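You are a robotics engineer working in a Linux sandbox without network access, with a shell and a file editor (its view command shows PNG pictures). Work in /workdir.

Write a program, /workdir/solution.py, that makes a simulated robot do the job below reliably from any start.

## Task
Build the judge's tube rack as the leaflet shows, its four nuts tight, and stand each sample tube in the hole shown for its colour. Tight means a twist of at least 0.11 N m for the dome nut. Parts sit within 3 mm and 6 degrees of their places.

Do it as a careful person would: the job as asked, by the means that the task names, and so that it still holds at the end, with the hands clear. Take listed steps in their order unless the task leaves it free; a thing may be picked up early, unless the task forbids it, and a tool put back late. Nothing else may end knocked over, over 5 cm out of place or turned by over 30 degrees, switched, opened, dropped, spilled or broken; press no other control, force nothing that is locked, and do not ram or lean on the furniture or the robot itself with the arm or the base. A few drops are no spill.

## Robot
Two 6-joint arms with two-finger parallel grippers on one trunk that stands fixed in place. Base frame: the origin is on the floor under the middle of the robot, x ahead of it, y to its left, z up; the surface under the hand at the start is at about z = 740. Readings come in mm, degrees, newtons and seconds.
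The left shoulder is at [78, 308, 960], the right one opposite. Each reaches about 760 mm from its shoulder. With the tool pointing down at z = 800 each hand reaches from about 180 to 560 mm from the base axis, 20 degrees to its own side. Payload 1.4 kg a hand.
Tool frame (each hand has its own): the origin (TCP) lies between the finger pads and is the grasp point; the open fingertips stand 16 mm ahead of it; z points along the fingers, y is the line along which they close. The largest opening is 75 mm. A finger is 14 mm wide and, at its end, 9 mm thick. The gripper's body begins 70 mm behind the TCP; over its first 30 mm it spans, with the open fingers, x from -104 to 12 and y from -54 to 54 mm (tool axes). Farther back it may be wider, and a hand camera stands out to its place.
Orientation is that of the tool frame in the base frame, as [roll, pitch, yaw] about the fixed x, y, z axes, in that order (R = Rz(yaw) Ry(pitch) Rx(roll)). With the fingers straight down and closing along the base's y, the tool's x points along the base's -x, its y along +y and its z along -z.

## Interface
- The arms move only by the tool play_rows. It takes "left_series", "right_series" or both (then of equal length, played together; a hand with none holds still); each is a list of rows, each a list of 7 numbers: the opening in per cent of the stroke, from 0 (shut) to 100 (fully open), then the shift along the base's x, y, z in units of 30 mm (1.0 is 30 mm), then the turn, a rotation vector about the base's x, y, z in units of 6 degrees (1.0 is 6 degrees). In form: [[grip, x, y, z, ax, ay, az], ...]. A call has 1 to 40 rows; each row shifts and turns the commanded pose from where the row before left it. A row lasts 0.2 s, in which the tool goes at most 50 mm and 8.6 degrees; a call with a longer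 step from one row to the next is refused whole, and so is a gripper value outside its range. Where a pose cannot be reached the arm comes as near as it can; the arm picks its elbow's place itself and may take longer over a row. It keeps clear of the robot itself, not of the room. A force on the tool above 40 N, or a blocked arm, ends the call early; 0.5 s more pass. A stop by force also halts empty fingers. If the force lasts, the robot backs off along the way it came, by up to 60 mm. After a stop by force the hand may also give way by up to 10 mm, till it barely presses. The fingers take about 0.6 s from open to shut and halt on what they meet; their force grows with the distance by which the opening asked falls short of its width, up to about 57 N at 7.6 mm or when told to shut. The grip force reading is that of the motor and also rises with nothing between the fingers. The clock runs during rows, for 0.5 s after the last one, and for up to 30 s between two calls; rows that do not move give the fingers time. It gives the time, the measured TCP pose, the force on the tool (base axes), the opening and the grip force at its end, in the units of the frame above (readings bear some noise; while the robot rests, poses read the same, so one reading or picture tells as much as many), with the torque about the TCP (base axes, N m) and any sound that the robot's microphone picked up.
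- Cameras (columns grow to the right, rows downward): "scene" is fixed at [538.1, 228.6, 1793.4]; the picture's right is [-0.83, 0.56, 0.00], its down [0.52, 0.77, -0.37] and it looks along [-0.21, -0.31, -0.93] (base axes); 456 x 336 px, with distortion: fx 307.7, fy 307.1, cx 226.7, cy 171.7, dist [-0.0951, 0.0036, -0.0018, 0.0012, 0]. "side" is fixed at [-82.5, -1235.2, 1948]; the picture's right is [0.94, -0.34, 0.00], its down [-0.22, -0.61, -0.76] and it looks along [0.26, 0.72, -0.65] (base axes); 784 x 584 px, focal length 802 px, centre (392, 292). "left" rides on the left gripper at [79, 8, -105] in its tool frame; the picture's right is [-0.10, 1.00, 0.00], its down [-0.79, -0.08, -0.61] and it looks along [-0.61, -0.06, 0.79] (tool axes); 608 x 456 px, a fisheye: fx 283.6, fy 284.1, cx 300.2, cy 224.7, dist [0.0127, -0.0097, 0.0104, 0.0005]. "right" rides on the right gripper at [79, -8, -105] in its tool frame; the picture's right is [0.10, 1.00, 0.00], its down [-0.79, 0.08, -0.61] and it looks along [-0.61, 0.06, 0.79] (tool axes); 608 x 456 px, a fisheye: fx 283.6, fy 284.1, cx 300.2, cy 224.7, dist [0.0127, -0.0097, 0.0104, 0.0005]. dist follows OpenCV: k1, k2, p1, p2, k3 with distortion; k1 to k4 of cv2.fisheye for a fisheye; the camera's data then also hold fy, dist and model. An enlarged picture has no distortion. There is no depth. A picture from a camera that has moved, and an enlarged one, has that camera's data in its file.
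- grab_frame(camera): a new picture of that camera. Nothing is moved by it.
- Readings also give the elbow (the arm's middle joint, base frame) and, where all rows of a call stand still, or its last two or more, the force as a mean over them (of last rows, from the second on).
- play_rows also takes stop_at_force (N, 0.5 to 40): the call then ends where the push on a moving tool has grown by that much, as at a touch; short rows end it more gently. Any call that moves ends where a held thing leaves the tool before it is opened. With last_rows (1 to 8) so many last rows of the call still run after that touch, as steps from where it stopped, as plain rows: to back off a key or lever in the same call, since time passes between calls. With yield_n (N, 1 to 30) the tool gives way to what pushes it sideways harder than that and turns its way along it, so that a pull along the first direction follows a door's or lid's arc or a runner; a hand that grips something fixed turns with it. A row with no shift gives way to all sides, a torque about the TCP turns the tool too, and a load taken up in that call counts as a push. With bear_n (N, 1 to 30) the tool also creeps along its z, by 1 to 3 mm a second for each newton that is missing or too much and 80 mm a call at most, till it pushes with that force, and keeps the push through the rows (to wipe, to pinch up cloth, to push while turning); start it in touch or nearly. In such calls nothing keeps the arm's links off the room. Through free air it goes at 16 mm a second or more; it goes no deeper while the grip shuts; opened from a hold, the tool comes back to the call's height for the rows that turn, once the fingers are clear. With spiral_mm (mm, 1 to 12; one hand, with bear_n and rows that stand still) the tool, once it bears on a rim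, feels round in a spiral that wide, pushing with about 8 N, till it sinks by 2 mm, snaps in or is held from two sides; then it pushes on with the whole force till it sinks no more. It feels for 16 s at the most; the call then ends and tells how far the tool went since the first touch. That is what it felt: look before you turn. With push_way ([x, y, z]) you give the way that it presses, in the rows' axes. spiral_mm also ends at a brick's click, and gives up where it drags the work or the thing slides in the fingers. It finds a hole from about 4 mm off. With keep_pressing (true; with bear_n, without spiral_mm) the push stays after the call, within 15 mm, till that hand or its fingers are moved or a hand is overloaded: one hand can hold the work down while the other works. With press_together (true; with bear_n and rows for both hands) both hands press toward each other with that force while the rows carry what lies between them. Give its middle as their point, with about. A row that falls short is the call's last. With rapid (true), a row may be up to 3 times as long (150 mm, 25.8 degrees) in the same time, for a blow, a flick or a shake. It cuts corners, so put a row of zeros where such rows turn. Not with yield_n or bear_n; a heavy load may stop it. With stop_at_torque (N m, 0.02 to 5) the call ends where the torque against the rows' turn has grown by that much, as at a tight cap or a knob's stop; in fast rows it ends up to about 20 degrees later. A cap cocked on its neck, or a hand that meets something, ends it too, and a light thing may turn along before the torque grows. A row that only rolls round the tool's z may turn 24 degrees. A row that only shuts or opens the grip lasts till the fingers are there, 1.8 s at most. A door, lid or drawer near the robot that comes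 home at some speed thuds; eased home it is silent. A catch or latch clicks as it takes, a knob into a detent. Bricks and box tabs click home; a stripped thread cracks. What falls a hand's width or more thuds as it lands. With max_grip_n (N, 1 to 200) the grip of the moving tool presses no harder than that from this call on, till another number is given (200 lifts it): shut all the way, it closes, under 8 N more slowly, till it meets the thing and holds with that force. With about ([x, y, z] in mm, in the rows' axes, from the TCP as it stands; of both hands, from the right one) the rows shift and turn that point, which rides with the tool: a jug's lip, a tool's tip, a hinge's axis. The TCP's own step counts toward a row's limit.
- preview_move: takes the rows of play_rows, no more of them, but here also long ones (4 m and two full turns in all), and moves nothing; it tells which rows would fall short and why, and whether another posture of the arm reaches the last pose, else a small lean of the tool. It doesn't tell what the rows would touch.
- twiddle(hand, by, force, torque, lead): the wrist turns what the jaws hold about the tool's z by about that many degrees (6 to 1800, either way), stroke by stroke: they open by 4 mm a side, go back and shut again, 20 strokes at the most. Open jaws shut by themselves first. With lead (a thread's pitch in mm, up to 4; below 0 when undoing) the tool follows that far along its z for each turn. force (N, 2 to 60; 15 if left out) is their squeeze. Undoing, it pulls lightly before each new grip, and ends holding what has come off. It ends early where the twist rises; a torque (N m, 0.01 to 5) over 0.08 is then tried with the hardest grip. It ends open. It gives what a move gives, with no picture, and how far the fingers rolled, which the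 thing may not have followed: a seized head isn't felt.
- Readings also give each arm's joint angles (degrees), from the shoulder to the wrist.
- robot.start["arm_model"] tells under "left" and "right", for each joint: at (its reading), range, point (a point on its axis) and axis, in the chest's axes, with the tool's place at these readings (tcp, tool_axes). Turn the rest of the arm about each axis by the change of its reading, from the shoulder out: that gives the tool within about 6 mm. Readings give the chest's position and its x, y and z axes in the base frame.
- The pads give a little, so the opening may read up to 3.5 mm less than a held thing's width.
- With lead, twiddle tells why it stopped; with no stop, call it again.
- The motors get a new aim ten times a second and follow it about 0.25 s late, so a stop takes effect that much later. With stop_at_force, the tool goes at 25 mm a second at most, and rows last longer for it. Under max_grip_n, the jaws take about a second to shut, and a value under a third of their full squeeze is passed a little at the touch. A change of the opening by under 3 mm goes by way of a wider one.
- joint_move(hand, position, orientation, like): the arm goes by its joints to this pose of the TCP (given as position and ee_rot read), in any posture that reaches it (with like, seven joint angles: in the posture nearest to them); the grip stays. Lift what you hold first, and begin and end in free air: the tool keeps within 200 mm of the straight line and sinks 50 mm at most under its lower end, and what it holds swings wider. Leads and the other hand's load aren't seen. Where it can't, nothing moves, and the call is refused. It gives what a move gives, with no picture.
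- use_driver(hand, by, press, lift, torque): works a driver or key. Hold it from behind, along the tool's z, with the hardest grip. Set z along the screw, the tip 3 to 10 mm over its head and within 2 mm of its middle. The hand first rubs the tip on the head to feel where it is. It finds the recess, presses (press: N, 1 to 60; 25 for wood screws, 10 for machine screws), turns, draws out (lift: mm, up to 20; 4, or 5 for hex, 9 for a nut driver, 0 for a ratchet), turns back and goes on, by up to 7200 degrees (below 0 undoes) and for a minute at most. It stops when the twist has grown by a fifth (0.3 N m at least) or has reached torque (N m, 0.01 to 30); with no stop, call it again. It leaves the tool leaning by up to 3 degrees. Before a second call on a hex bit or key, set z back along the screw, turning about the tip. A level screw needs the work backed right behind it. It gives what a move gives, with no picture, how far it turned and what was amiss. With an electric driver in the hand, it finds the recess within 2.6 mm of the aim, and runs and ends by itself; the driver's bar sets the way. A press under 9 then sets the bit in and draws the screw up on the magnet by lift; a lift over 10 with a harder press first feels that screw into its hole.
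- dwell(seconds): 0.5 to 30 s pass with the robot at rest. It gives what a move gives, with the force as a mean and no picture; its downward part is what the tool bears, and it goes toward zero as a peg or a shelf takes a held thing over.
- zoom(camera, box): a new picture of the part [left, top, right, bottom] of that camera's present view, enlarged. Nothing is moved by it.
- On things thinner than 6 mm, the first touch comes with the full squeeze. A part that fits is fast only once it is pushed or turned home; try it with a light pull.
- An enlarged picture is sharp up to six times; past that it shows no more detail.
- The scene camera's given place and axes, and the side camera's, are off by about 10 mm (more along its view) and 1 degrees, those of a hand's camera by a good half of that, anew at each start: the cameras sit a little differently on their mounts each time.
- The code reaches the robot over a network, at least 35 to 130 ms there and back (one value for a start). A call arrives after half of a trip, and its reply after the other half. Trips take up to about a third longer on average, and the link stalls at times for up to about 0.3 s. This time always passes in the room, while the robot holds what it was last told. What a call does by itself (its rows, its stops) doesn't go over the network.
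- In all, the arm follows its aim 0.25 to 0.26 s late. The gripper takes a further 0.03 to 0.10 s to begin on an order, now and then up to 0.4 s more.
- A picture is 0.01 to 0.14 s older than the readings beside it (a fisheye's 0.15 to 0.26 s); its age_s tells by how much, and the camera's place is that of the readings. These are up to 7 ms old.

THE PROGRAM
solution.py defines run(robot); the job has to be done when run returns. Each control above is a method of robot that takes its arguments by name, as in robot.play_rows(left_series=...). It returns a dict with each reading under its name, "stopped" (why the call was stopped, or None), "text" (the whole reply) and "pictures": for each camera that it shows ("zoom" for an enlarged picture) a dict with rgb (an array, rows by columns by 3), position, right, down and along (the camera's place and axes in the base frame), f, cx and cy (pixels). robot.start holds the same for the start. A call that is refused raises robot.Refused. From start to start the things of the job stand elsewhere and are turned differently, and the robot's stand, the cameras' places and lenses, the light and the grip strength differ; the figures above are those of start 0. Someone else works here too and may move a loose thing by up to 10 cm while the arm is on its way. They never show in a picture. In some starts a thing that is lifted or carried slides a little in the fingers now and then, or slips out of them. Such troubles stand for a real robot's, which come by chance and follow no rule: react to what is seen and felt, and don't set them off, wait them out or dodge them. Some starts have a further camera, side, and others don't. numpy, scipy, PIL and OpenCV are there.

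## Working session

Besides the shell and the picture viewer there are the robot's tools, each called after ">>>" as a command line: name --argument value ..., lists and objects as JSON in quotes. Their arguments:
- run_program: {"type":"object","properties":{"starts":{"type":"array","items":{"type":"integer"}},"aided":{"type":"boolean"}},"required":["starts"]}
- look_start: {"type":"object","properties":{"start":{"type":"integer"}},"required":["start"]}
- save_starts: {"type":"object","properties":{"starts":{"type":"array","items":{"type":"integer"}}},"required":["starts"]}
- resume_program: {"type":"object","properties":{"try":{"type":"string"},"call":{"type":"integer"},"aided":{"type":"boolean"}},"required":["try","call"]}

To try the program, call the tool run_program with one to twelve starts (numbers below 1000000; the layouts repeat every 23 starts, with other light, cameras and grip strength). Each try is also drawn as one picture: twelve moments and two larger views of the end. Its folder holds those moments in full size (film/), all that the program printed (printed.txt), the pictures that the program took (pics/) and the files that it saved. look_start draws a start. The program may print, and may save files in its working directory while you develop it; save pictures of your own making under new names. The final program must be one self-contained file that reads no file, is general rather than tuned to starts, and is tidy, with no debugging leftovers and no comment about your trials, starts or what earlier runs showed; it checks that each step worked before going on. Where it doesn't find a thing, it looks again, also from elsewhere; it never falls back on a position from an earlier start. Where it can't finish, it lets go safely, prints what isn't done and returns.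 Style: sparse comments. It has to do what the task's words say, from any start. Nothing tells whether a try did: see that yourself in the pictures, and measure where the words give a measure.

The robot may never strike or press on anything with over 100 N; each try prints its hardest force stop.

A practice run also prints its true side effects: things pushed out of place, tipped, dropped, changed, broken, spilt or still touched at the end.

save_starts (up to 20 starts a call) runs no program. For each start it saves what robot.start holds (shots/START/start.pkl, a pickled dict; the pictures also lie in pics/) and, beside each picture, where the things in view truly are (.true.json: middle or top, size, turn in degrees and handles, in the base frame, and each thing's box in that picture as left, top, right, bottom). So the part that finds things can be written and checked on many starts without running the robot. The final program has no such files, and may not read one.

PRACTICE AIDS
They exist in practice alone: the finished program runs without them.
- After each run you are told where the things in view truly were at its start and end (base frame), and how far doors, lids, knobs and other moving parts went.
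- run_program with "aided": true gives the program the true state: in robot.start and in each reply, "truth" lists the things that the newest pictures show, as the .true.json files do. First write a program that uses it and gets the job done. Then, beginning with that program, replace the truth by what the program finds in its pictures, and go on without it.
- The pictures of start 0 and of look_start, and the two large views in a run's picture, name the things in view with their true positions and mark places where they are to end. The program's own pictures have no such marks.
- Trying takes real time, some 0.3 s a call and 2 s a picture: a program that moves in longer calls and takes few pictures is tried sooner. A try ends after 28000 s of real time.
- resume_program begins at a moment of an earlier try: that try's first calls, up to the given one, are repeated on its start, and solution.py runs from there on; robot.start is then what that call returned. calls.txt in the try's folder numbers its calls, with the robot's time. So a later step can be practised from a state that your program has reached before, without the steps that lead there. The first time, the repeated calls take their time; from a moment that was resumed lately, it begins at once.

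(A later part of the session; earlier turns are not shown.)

View /workdir/dev/v.png

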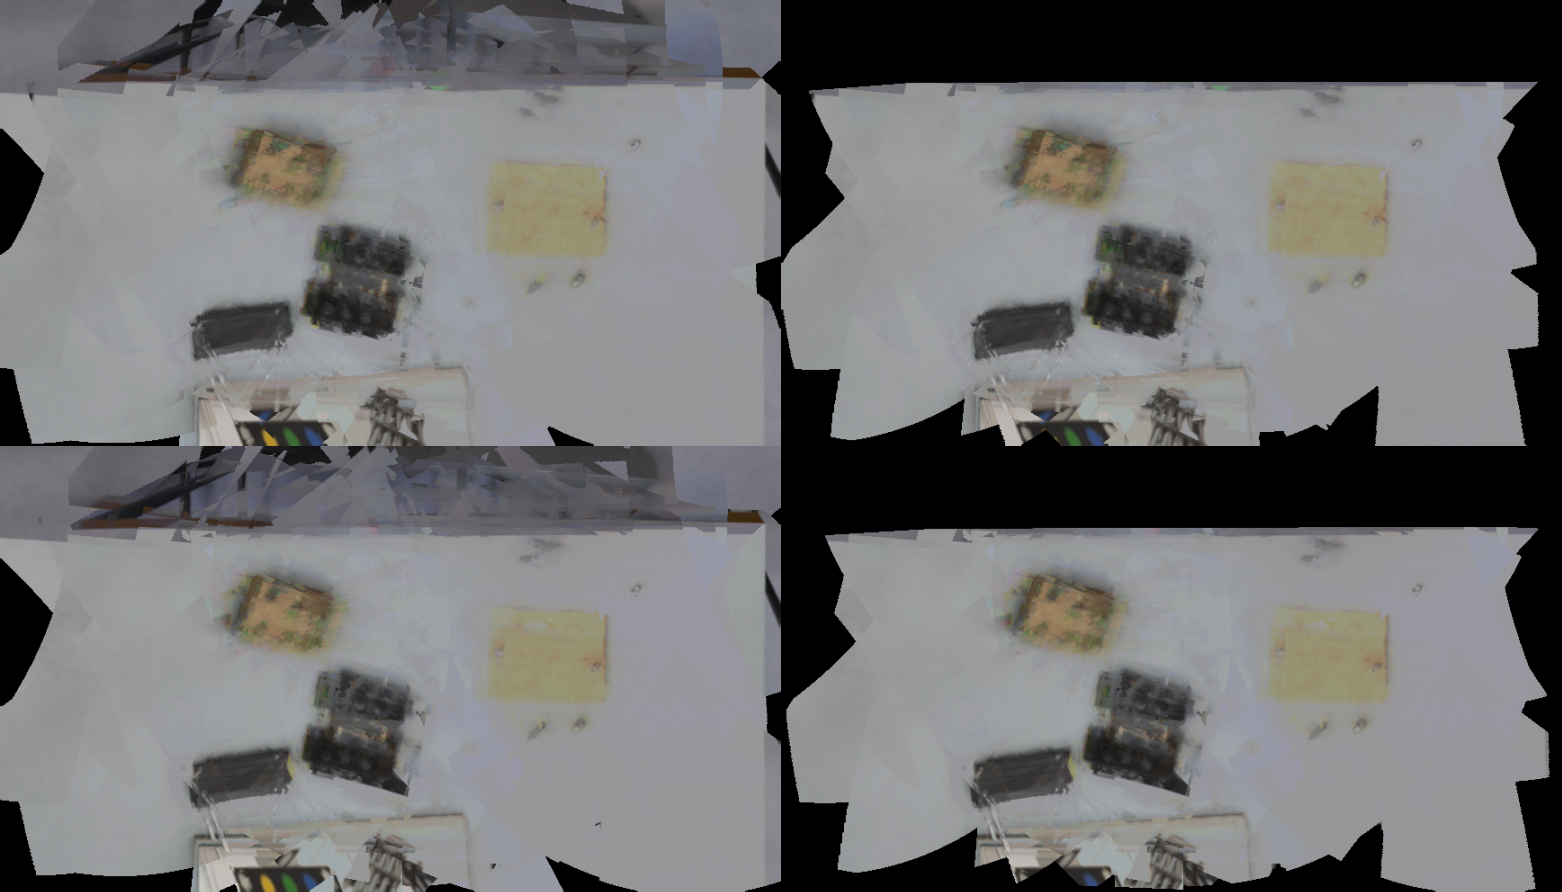

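```bash
cd /workdir && wc src/*.py && cat src/i_work.py
```

```text
   216   1125   7774 src/a_geom.py
   352   2106  15821 src/b_vision.py
   158    827   6942 src/c_hand.py
   139    782   6268 src/d_room.py
   226   1234  10729 src/e_calib.py
   211   1331  10527 src/f_find.py
   232   1414  11946 src/g_scene.py
   401   2921  20888 src/h_plan.py
   641   3676  30690 src/i_work.py
   159    717   6954 src/j_job.py
  2735  16133 128539 total


# ---------------------------------------------------------------- looking round

VIEWS = {  # x, y, z, heading, lean, roll
    "left": [(340, 140, 950, 50, -15, 20), (270, 160, 960, -15, 25, -20), (250, -50, 925, 0, 25, -5),
             (470, -90, 955, 0, 35, -30), (530, 50, 930, 10, 30, 15), (460, 80, 985, -60, 25, 0),
             (500, 180, 945, -35, 50, 30), (550, 70, 940, -60, 40, 35), (390, 320, 965, -90, -20, 25),
             (530, 440, 955, -30, 20, 15), (490, 430, 925, -45, 40, 5), (330, 460, 965, -65, 5, 15),
             (320, 460, 960, -35, 25, 30), (230, 460, 945, -20, 40, -5)],
    "right": [(470, -330, 935, 65, 35, 25), (360, -470, 950, 30, 50, -15), (440, -470, 930, 65, 15, -5),
              (470, -310, 930, 85, -20, -30), (420, -190, 940, 90, 25, -20), (510, -260, 940, 75, 40, -5),
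              (510, -320, 1000, 55, 35, -35), (560, -140, 940, 65, 45, -30), (490, 40, 950, 25, 30, 30),
              (420, 40, 955, -10, 30, -35), (380, 30, 1020, 30, 25, 10), (360, 10, 935, 55, 45, 15),
              (260, 30, 945, -5, 30, -25), (270, -110, 935, 0, 30, 15)]}


def parking(hand):
    return frame((270, 470 * hand.side, 990), facing(hand.side * 30 * DEG))


def look_round(hand, offset):
    pictures = []
    for view in VIEWS[hand.name]:
        with contextlib.suppress(Trouble):
            hand.swing([hand.joints(frame(view[:3] + offset, facing(*np.array(view[3:]) * DEG)))], still=3)
            pictures.append(hand.look())
    hand.swing([hand.joints(parking(hand))])
    return pictures


def locate_resting(picture, pose, outline, reach, play=1.0):
    """Fits the outline of a thing that rests on level ground, whose height is known within some play."""
    ground = frame(pose[:3, 3])
    score, moved = locate(picture, [ground], moved_outline(outline, inv(ground) @ pose), reach, (4, 4, play, 0.1, 0.1, 15), ground)
    return score, moved @ inv(ground) @ pose


def search_part(picture, place, kind, lying):
    """How well a kind of part that rests near a place explains a close look, and in which pose."""
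    half, reach = EZ * SIZES[kind][0] / 2, 17 if lying and kind == "long" else 9
    poses = [shifted(pose, place) for pose in resting_poses(kind, lying)]
    trials = [slide(picture, [pose], OUTLINES[kind], reach, round(0.4 * picture.scale(place), 1)) for pose in poses]
    found = []
    for pose, _ in sorted(trials, key=lambda trial: -trial[1])[:3]:
        middle = picture.at_height(picture.project(apply(pose, half)), apply(poses[0], half)[2])
        found.append(locate_resting(picture, shifted(pose, middle - apply(pose, half)), OUTLINES[kind], 1))
    return best_of(found)


def examine_part(picture, part, scene):
    """Tells from a close look what a small part is and how it rests."""
    grounds = {scene.ground(point) for point in corners(frame(part.middle), 9, 9)}
    found = []
    for lying in (part.lying, not part.lying):
        for z, kind in itertools.product(grounds, SMALL):
            place = picture.at_height(picture.project(np.r_[part.middle[:2], scene.ground(part.middle)]), z)
            score, pose = search_part(picture, place, kind, lying)
            found.append((score + 0.06 * (kind != "short") - 0.05 * lying, kind, pose, z))
        score, kind, pose, z = best_of(found)
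        if score > 0.76:
            break
    if score < 0.62:
        raise Lost("a small part is not where it was")
    part.kind, part.pose, part.ground = kind, pose, z
    part.settle()


def find_stray(picture, kind, foot, scene):
    """A small part that stands on the rack beside a rod's foot, or None."""
    _, pose = best_of(vote([picture], shifted(pose, foot), OUTLINES[kind], 22) for pose in resting_poses(kind, False))
    score, pose = locate_resting(picture, pose, OUTLINES[kind], 1)
    if score < 0.62 or norm(pose[:3, 3] - foot) < 7 or not covers_place(scene.rack.pose, 74, 29, pose[:3, 3]):
        return None
    stray = Thing(kind, pose)
    stray.ground, stray.examined = scene.ground(stray.place), True
    return stray


def examine_tube(picture, tube):
    score, pose = locate_resting(tube.channel(picture), tube.pose, tube.outline, 8, 2.5)
    if score < 0.35:
        raise Lost("a tube is not where it was")
    tube.pose = pose


def examine_slab(picture, slab):
    """Measures anew where the rack or a loose plate is. A faint match counts only close to where it was."""
    resting = flat((*slab.place[:2], BASE_TOP if slab.kind == "base" else slab.place[2]), yaw_of(slab.pose))
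    deeper = unit(slab.place - picture.pose[:3, 3])

    def search(reach, poses):
        return locate(picture, poses, slab.outline, reach, (3 * reach, 3 * reach, 3, 0.7, 0.7, reach), resting)

    found = [search(4, [shifted(resting, deeper * depth)]) for depth in (0, -4, 4, -9, 9)]
    if best_of(found)[0] < 0.68:
        found += [search(20, [shifted(resting @ flat((0, 0, 0), (a + b) * DEG), deeper * depth) for b in (-4, 0, 4)])
                  for a in (0, -12, 12) for depth in (0, -12, 12)]
    found = [(score, pose) for score, pose in found
             if score > 0.55 or score > 0.35 and np.all(np.less(apart(pose, resting), (6, 2.5 * DEG)))]
    if not found:
        raise Lost(f"the {slab.kind} is not where it was")
    slab.pose = best_of((score - 0.1 * (apart(pose, resting)[0] > 8), pose) for score, pose in found)[1]


def examine_again(picture, thing, eye):
    """Settles the place of a thing that was just seen from elsewhere, which left its distance in doubt."""
    axes = frame(thing.middle, Rotation.align_vectors([unit(thing.middle - eye)], [EZ])[0].as_matrix())
    outline = moved_outline(thing.outline, inv(axes) @ thing.pose)
    score, moved = locate(thing.channel(picture), [axes], outline, 3, (1.2, 1.2, 3, 0.3, 0.3, 0.3), axes)
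    if score < 0.2:
        raise Lost(f"a {thing.kind} is no longer where it was")
    if score > 0.55 and apart(moved, axes)[0] < 6:
        thing.pose = moved @ inv(axes) @ thing.pose


def examine_held(picture, thing, held):
    """Measures how a thing sits in the fingers, along which it may have slid. Returns its pose in the tool's axes, or None."""
    view, deeper = thing.channel(picture), unit(held[:3, 3] - picture.hand.model.mount[:3, 3])
    spread = (2, 2, 1.5, 2, 2, 1.5) if thing.kind == "plate" else (1.5, 1.5, 1.5, 1.2, 1.2, 8)
    pinched = apply(inv(held), EZ * 11)

    def search(pitch, shifts, reach):
        trials = [picture.tool @ frame(EZ * 11 + shift, turn(EY * pitch * DEG)) @ frame(-EZ * 11) @ held @ flat((0, 0, 0), a * DEG)
                  for shift in shifts for a in (0, 30)[:1 + (thing.kind == "nut")]]
        score, pose = locate(view, trials, thing.outline, reach, spread)
        pose = inv(picture.tool) @ pose
        return score * (thing.kind not in SMALL or abs(apply(pose, pinched)[1]) < 1.5), pose

    score, pose = best_of(search(0, [deeper * depth], 2) for depth in (0, -2, 2))
    if score < (0.72 if thing.kind in SMALL else 0.65) and thing.kind != "tube":
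        along = [cross(EY, deeper) * shift for shift in np.arange(-7.5, 8, 1.5)]
        other, elsewhere = best_of(search(pitch, along + deeper * depth, 0.7 if thing.kind in SMALL else 3)
                                   for pitch in range(-30, 31, 6) for depth in (-5, 0, 5))
        if other > max(score + 0.08, 0.6):
            score, pose = other, elsewhere
    return pose if score > 0.5 else None


def examine_tip(picture, tip):
    """By how much a rod's tip is off from where the rack's outline puts it."""
    score, fitted = locate(picture, [frame(tip)], tip_outline, 2.5, (1.5, 1.5, 1.5, 0.1, 0.1, 0.1), frame(tip))
    return (fitted[:3, 3] - tip) * (score > 0.5)


def examine_seat(hand, rack, part):
    """Whether a part is seen in its place on the rack, and the pose in which it is seen."""
    pose = rack.pose @ part.pose
    if part.kind == "plate":
        score, fitted = locate(mask_hand(hand.look()), [pose], part.outline, 2, (2, 2, 4, 3, 3, 1), pose)
        return score > 0.48 and abs(apply(inv(pose) @ fitted, RODS)[:, 2]).max() < 8, fitted
    picture = mask_hand(hand.zoom(apply(pose, EZ * (105 if part.kind == "tube" else SIZES[part.kind][0] / 2)), 30))
    if part.kind == "nut":
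        trials = [pose @ flat(EZ * z, a * DEG) for a in range(0, 60, 10) for z in (0.5, 2.5, 4.5)]
        score, fitted = locate(picture, trials, part.outline, 1.5, (1, 1, 1.5, 2, 2, 10))
        return score > 0.5, fitted
    score, fitted = locate(part.channel(picture), [pose], part.outline, 5 if part.kind == "tube" else 2, (2, 2, 1, 1, 1, 1), pose)
    if part.kind != "tube":
        rival, beside = vote([picture], flat(pose[:3, 3]), part.outline, 15)
        if norm(beside[:3, 3] - pose[:3, 3]) > 6.5 and locate_resting(picture, beside, part.outline, 1)[0] > score + 0.08:
            return False, beside
    return score > 0.45, fitted


# ---------------------------------------------------------------- picking and placing

def clear_above(hand, M, relief, opening, load=None, least=0):
    """The lowest pose above a given one that has room all round, or else the highest in reach."""
    found = M
    for height in range(10, 260, 10):
        cost, q = posture_cost(hand, shifted(M, EZ * height))
        if cost == np.inf:
            break
        found = shifted(M, EZ * height)
        if height >= least and clearance(hand, q, relief, opening, load, found) == MARGINS[0]:
            break
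    return found


def short_of(hand, M):
    return hand.tool[2, 3] - M[2, 3]


PECKS = [[(0, 0), (1.5, 0), (-1.5, 0), (3, 0), (-3, 0)],  # toward the camera, and across
         [(0, 0), (0, 1.5), (0, -1.5), (2, 0), (-2, 0)],
         [(0, 0), (2, 2), (-2, -2), (2, -2), (-2, 2)]]


class Spanner:
    """A hand that stands over a nut to turn it, between a first and a last heading."""
    SIXTH, HEIGHT = 60 * DEG, 4

    def __init__(self, hand, nut, foot, flats, first, last):
        self.hand, self.nut, self.foot, self.last = hand, nut, foot, last
        self.heading, self.lead = first - (first - flats) % self.SIXTH, np.zeros(3)

    def pose(self, heading, height=HEIGHT):
        return nut_grip(self.foot, heading, height)

    def settle(self):
        """Lowers the open fingers round the nut, and feels for the plate with them."""
        hand = self.hand
        hand.glide(self.pose(self.heading, 25))
        hand.trim(self.pose(self.heading, 25), 1.0, 2)
        off = hand.touch(self.pose(self.heading, 0))
        if off > 7.5:
            raise Trouble("the fingers met a nut on their way down")
        self.foot = self.foot + EZ * np.clip(off, -3, 5)
        hand.glide(self.pose(self.heading), 10)

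    def arc(self, opening, end, pace, push=0, **options):
        """Sets the fingers and swings to a heading, with the command pushed down beyond the nut."""
        hand = self.hand
        hand.grip = opening
        shares = eased(int(abs(end - self.heading) / (pace * DEG)) + 1)
        poses = [shifted(hand.as_read(hand.joints(self.pose(a))), self.lead - push * EZ)
                 for a in self.heading + (end - self.heading) * shares]
        stopped = hand.play([hand.aim] + poses, 1, rapid=pace > 8, **options)
        self.heading = end + wrap(yaw_of(hand.tool) - np.pi - end - 1.5) + 1.5 if stopped else end
        self.lead *= not stopped
        return stopped

    def shift(self, heading):
        """Takes a new grip on the flats that are next to a heading, inside the swing."""
        sixths = (heading - self.heading) / self.SIXTH
        return self.arc(NUT_GAP, self.heading + self.SIXTH * np.trunc(sixths + 0.02 * np.sign(sixths)), 18)

    def stroke(self):
        """Turns the nut on with a light grip. Returns why the arm stopped, if it did."""
        start, miss = self.heading, self.hand.tool[:3, 3] - self.pose(self.heading)[:3, 3]
        push = 2 if 1.5 < self.nut.turns < 7.5 else 3.5
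        stopped = self.arc(0, self.last, 8, push, max_grip_n=20, stop_at_torque=0.1)
        self.nut.turns += (start - self.heading) / (2 * np.pi)
        self.lead = np.clip(self.lead - miss / 2 * (not stopped), -6, 6)
        return stopped

    def twist(self, count):
        twists = [self.hand.twist]
        while len(twists) < count:
            self.hand.play([], 1)
            twists.append(self.hand.twist)
        return np.mean(twists)

    def tighten(self, idle):
        """Turns the nut with the hardest grip, leaning on the rack so that it stays. Returns whether the nut got tight."""
        tight, first = False, self.heading
        self.hand.fingers(0, 200, 3)
        while not tight and self.heading - 4 * DEG > max(self.last, first - 45 * DEG):
            if self.arc(0, self.heading - 4 * DEG, 6, 7):
                raise Trouble("the arm was stopped")
            tight = self.twist(1) - idle > 0.17 and self.twist(4) - idle > 0.2
        self.arc(0, self.heading + 1.5 * DEG, 6)
        return tight


class Worker:
    def __init__(self, robot):
        self.hands = [Hand(robot, name) for name in ("left", "right")]
        self.scene, self.calibration = Scene(), Calibration(self.hands)
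        self.surveys = 0
        self.hand = self.thing = self.taken = None
        self.held = self.grasped = self.gripped = None

    @property
    def load(self):
        """Points on the held thing in the tool's axes. The heavy base is given room to sag."""
        if self.thing is None:
            return None
        return apply(self.held, box_points((-82, -50, -35), (82, 37, 0), 12) if self.thing.kind == "base" else self.thing.body)

    def carry(self, stopped=None):
        """Checks that a move ran to its end, and that what the hand held is still in it."""
        if self.thing and stopped:
            self.hand.play([], 4)
        if self.thing and self.hand.opening < self.gripped / 3:
            kind, self.thing = self.thing.kind, None
            raise Lost(f"a {kind} slipped out of the fingers")
        if stopped:
            raise Trouble("the arm was stopped")

    def above(self, hand, M, least=0):
        return clear_above(hand, M, self.scene.relief(self.thing), max(hand.grip, hand.opening), self.load, least)

    def rise(self, hand, least=0):
        self.carry(hand.glide(self.above(hand, hand.tool, least)))

    def go(self, hand, M):
        stopped = travel(hand, M, self.scene.relief(self.thing), self.load)
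        self.carry(stopped or apart(hand.tool, M)[0] > (40 if self.thing is self.scene.rack else 18))

    def park(self, hand):
        if not hand.parked:
            self.rise(hand)
            self.go(hand, parking(hand))
            hand.parked = True

    def use(self, hand):
< truncated lines 310-336 >
...:
        """Touches the table with the fingertips, which tells the hand's height better than pictures do."""
        hand.grounded, M = True, plan_touch(self.scene, hand)
        if M is not None:
            self.use(hand)
            hand.grip = 20
            self.go(hand, self.above(hand, M, 30))
            self.carry(hand.glide(shifted(M, EZ * 12)))
            hand.trim(shifted(M, EZ * 12), 1.0, 2)
            off = hand.touch(M)
            self.rise(hand, 30)
            hand.model.lower(off * (-4.5 < off < 7))

    def view(self, point):
        hand, M = plan_view(self.scene, self.hands, point)
        self.use(hand)
        hand.grip = 50
        self.go(hand, M)
        hand.play([], 1)
        return hand

    def look_out(self, hand, slab, M):
        """Takes the hand to where it has a good view of a slab, near a given pose."""
        relief, opening = self.scene.relief(self.thing), max(hand.grip, hand.opening)
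        self.go(hand, plan_lookout(hand, M, slab, relief, opening, self.load))
        self.carry(hand.play([], 1))

    def picture_of(self, hand, thing):
        if thing.kind not in SIZES:
            return mask_hand(hand.look(), self.load)
        return mask_hand(hand.zoom(apply(thing.pose, EZ * 105), 30) if thing.kind == "tube" else hand.zoom(thing.middle, 38))

    def examine(self, hand, thing):
        """Measures where a thing is. Returns the place from which it was seen."""
        picture = self.picture_of(hand, thing)
        try:
            if thing.kind in SMALL:
                examine_part(picture, thing, self.scene)
            else:
                (examine_tube if thing.kind == "tube" else examine_slab)(picture, thing)
        except Lost:
            self.scene.dismiss(thing)
            raise
        thing.examined = True
        return picture.pose[:3, 3]

    def reach_for(self, plan):
        """Brings the open fingers round a thing. Returns its pose, or None if a closer look calls for another plan."""
        thing, hand, hold = plan.thing, plan.hand, plan.hold
        self.use(hand)
        hand.grip, before = plan.pick.opening, copy.copy(thing)
        over = self.above(hand, plan.pick.pose @ hold.tool, 60)
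        if thing.kind == "plate":
            self.look_out(hand, thing, over)
        else:
            self.go(hand, over)
            hand.play([], 1)
        eye = self.examine(hand, thing)
        if not thing.much_like(before):
            return None
        near = [pose for pose in alike(thing) if apart(pose, plan.pick.pose)[1] < 32 * DEG]
        pose = best_stance(hand, hold.tool, near, self.scene.relief(thing), [hand.grip]).pose
        if pose is None:
            return None
        spin, over = inv(thing.pose) @ pose, shifted(pose @ hold.tool, over[:3, 3] - (plan.pick.pose @ hold.tool)[:3, 3])
        if apart(hand.tool, over)[0] > 20:
            self.go(hand, over)
        self.carry(hand.glide(over, still=0))
        self.carry(hand.glide(shifted(pose @ hold.tool, EZ * 22), still=3))
        examine_again(self.picture_of(hand, thing), thing, eye)
        grasp = thing.pose @ spin @ hold.tool
        hand.trim(shifted(grasp, EZ * 22), 1.0)
        self.carry(hand.onward(grasp, still=2))
        hand.trim(grasp, 1.0, 1)
        if short_of(hand, grasp) > 3.8:
            raise Trouble("the fingers met something on their way down")
        return thing.pose @ spin

    def pick(self, plan):
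        """Picks a thing up. Returns False if a closer look calls for another plan."""
        thing, hand, hold = plan.thing, plan.hand, plan.hold
        pose = self.reach_for(plan)
        if pose is None:
            return False
        for _ in range(3):
            self.held = inv(hand.tool) @ pose
            if not hand.fingers(0, hold.force):
                break
            hand.glide(shifted(hand.tool, EZ))
        if not max(-3.8, -hold.width / 2) < hand.opening - hold.width < 3 + 2 * hold.rough:
            hand.fingers(plan.pick.opening)
            raise Trouble(f"the fingers missed the {thing.kind}")
        if thing.kind in SIZES:
            self.held[1, 3] = inv(hold.tool)[1, 3]
        if thing.kind in SMALL:
            resting = hand.tool @ self.held
            resting[2, 3] = thing.ground + thing.lying * SIZES[thing.kind][1]
            self.held = inv(hand.tool) @ resting
        self.thing, self.taken, self.grasped, self.gripped = thing, plan, self.held, hand.opening
        plan.pick.pose = pose
        self.scene.loose = [other for other in self.scene.loose if other is not thing]
        self.rise(hand, 20)
        return True

    def drag(self, plan):
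        """Draws a far part nearer. A tall one is only tipped over, since it would be shot away by pressing."""
        thing, hand = plan.thing, plan.hand
        self.use(hand)
        hand.grip = 30
        self.go(hand, self.above(hand, plan.pick.pose, 30))
        hand.play([], 1)
        self.examine(hand, thing)
        plan = plan_drag(self.scene, [hand], thing)
        if not plan.hand:
            raise Trouble(f"a {thing.kind} is out of reach")
        start, pull = plan.pick.pose, (plan.end.pose - plan.pick.pose)[:3, 3]
        self.go(hand, shifted(start, EZ * 30))
        hand.fingers(0, 10)
        self.carry(hand.glide(shifted(start, EZ * 10), 15, 2))
        hand.trim(shifted(start, EZ * 8), 2, 1)
        self.scene.loose.remove(thing)
        self.carry(hand.line(shifted(hand.aim, -EZ * (short_of(hand, start) + 7)), 6, 2))
        if thing.kind == "long" and not thing.lying:
            self.carry(hand.line(shifted(hand.aim, EZ * (hand.reading - hand.aim)[2, 3]), 6, 1))
        self.carry(hand.line(shifted(hand.aim, pull), 8, 2))
        self.rise(hand, 50)

    def let_go(self, opening):
        self.hand.fingers(opening)
        thing, self.thing = self.thing, None
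        return thing

    def measure_held(self, picture):
        held = examine_held(picture, self.thing, self.held)
        if held is not None:
            self.held = held
        elif self.thing.kind != "tube" and self.thing.tries < 3:
            raise Trouble(f"the {self.thing.kind} does not sit well in the fingers")

    def depth_shift(self, seated, goal):
        """Pictures leave distances in doubt, but a part that has not slid has a known height. Returns the shift that this calls for."""
        tool, sight = seated @ inv(self.held), unit(self.held[:3, 3] - self.hand.model.mount[:3, 3])
        if goal.kind not in SMALL or norm(cross((self.held - self.grasped)[:3, 3], sight)) > 2.8:
            return np.zeros(3)
        ray, lacking = tool[:3, :3] @ sight, BASE_TOP + goal.local[2, 3] - (tool @ self.grasped)[2, 3]
        return ray * np.clip(lacking * ray[2] / (ray[2] ** 2 + 0.16), -5, 5)

    def hover(self, goal, spin, height):
        """Brings the held thing over the rack, measuring both. Returns the pose that it is to have on its seat."""
        hand, rack, kind = self.hand, self.scene.rack, goal.kind

        def aim():
            return shifted(goal.pose @ spin @ inv(self.held), EZ * height)

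        if kind == "plate":
            self.rise(hand)
            self.look_out(hand, rack, self.above(hand, aim()))
            eye = self.examine(hand, rack)
        if apart(hand.tool, aim())[0] > 25:
            self.go(hand, self.above(hand, aim()))
        for _ in range(3):
            self.carry(hand.glide(aim(), still=2))
            hand.trim(aim(), 1.5, 1)
            self.carry(hand.play([], 1))
            picture, off = mask_hand(hand.look()), np.zeros(3)
            if kind == "plate":
                examine_again(mask_hand(copy.copy(picture), self.load), rack, eye)
            else:
                examine_slab(mask_hand(picture, self.load), rack)
                along, radius = (105, 25) if kind == "tube" else (SIZES[kind][0] / 2 - 8, SIZES[kind][0] / 2 + 18)
                picture = mask_hand(hand.zoom(apply(hand.tool @ self.held, EZ * along), radius))
            self.measure_held(picture)
            if kind in SMALL:
                off = examine_tip(mask_hand(picture, self.load), apply(rack.pose, np.r_[goal.local[:2, 3], ROD_TIP]))
            if np.all(np.less(apart(hand.tool, shifted(aim(), off)), (6, 4 * DEG))):
                break
        seated = shifted(goal.pose @ spin, off)
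        return shifted(seated, self.depth_shift(seated, goal))

    def peck(self, mouth, depth):
        """Presses down lightly past a pose of the tool. Returns how far above it the tool stays, and how far aside."""
        self.hand.trim(shifted(mouth, EZ * 3.5), 0.7)
        self.carry(self.hand.onward(shifted(mouth, -EZ * depth), 5, 3))
        return short_of(self.hand, mouth), norm((self.hand.tool - mouth)[:2, 3])

    def bottoms_out(self):
        """Whether the held thing stays up when it is pressed harder."""
        hand, aim, before = self.hand, self.hand.aim, self.hand.tool
        self.carry(hand.onward(shifted(before, -5 * EZ), 5, 3))
        sunk = -short_of(hand, before)
        self.carry(hand.line(aim, 5, 1))
        return sunk < 1.8

    def seek(self, goal, spin):
        """Pecks about the held thing's way in till it enters. Returns the pose that it is to have on its seat.

        A nut enters only a little, so the height of the rod's tip is first felt with its rim.
        """
        hand, kind, nut = self.hand, goal.kind, goal.kind == "nut"
        for side, offsets in zip((1, -1, 1), PECKS):
            centre, heights = self.hover(goal, spin, goal.entry + 14), []
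            across = unit(hand.tool[:3, 1] * (1, 1, 0)) * {"tube": 3, "plate": 1.5}.get(kind, 1)
            for x, y in [(0, 4.5 * side)] + offsets + [(0, 0)] if nut else offsets:
                pose = shifted(centre, x * cross(EZ, across) + y * across)
                mouth = shifted(pose @ inv(self.held), EZ * goal.entry)
                height, aside = self.peck(mouth, 7 if nut else 9)
                heights.append(height)
                if kind == "tube" and height < -5.5:
                    return centre
                if aside < 4.5 and (1.7 < max(heights) - height < 4.8 and self.bottoms_out() if nut else height < -5.5):
                    return pose
                self.carry(hand.glide(shifted(mouth, EZ * max(4, height + 3)), 10))
        raise Trouble(f"the {kind} does not go in")

    def lower(self, seated):
        """Lowers the held thing till the tool has a pose, and shifts it a little where it sticks."""
        hand = self.hand
        for aside in (0, 1.5, -1.5):
            stopped = hand.onward(shifted(seated, (aside, aside, 0)), 10, 2)
            self.carry()
            if not stopped and short_of(hand, seated) < 6:
                return
            hand.glide(shifted(seated, EZ * (short_of(hand, seated) + 4)), 10)

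    def thread_on(self, goal, end):
        """Takes the held thing over a rod or into a hole of the rack, and lets go. If it slips, it may be there all the same."""
        hand, rack = self.hand, self.scene.rack
        part = Thing(goal.kind, goal.local, self.thing.colour)
        try:
            pose = self.seek(goal, inv(goal.pose) @ end.pose)
            if goal.kind != "nut":
                self.lower(shifted(pose @ inv(self.held), EZ * (end.drop + 1)))
            self.let_go(end.opening)
        finally:
            if self.thing is None:
                rack.parts.append(part)
        self.rise(hand, 30)
        if part.kind == "plate":
            self.look_out(hand, rack, hand.tool)
        hand.play([], 1)
        part.examined = examine_seat(hand, rack, part)[0]

    def set_down(self, pose, drop, opening):
        """Sets the held thing down in a pose."""
        hand = self.hand
        end = shifted(pose @ inv(self.held), EZ * (drop - 0.5))
        self.go(hand, self.above(hand, end, 15))
        self.carry(hand.glide(shifted(end, EZ * 12), 15, 2))
        if self.thing.kind == "base":
            self.carry(hand.glide(end, 10, 2))
        else:
            hand.trim(shifted(end, EZ * 12), 1.5, 1)
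            hand.onward(end, 6, 2)
        thing = self.let_go(opening)
        thing.pose, thing.ground = pose, None
        if thing.kind != "base":
            self.scene.loose.append(thing)
        self.rise(hand, 50)
        if thing.kind == "plate":
            self.look_out(hand, thing, hand.tool)
        hand.play([], 1)
        self.examine(hand, thing)

    def confirm(self, part):
        """Looks at a part of the rack from elsewhere, and strikes it off if it is not there."""
        rack = self.scene.rack
        hand = self.view(apply(rack.pose, part.place + EZ * (SIZES[part.kind][0] if part.kind in SIZES else 0)))
        picture, bare = mask_hand(hand.look()), copy.copy(rack)
        bare.parts = [other for other in rack.parts if other is not part]
        try:
            examine_slab(picture, rack)
        except Lost:
            rack.examined = False
            examine_slab(picture, bare)
            rack.pose, rack.examined = bare.pose, True
        part.examined = examine_seat(hand, rack, part)[0]
        if not part.examined:
            rack.parts = bare.parts
            foot = apply(rack.pose, np.r_[part.place[:2], rack.decks[-1]])
            stray = part.kind in SMALL and find_stray(mask_hand(hand.zoom(foot, 40)), part.kind, foot, self.scene)
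            if not stray:
                raise Lost(f"a {part.kind} is not in its place")
            self.scene.loose.append(stray)

    def screw_down(self, nut):
        """Turns a nut stroke by stroke till it seats, and tightens it."""
        rack = self.scene.rack
        hand, first, last = plan_strokes(self.scene, self.hands, nut)
        if hand is None:
            raise Trouble("no hand can turn a nut")
        self.use(hand)
        hand.grip = NUT_GAP
        self.go(hand, self.above(hand, nut_grip(apply(rack.pose, nut.place), first, 4), 30))
        hand.play([], 1)
        self.examine(hand, rack)
        nut.examined, pose = examine_seat(hand, rack, nut)
        if not nut.examined:
            raise Trouble("a nut is not seen on its rod")
        spanner = Spanner(hand, nut, apply(rack.pose, nut.place), yaw_of(pose), first, last)
        spanner.settle()
        idle, stops, most = [0.03], 0, nut.turns + 9
        for _ in range(60):
            stops = stops + 1 if spanner.stroke() else 0
            if not 12 < hand.opening < 18:
                nut.examined = False
                raise Trouble("the fingers missed the nut")
            idle += [hand.twist] * (not stops)
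            self.carry(spanner.shift(first))
            if stops and (nut.turns > 4.5 or stops > 2):
                nut.tight = spanner.tighten(np.median(idle))
                self.carry(spanner.shift(spanner.heading if nut.tight else first))
            if nut.tight or nut.turns > most:
                break
        if not nut.tight:
            raise Trouble("a nut does not seat")
        self.rise(hand, 30)
        hand.play([], 1)
        self.examine(hand, rack)
```

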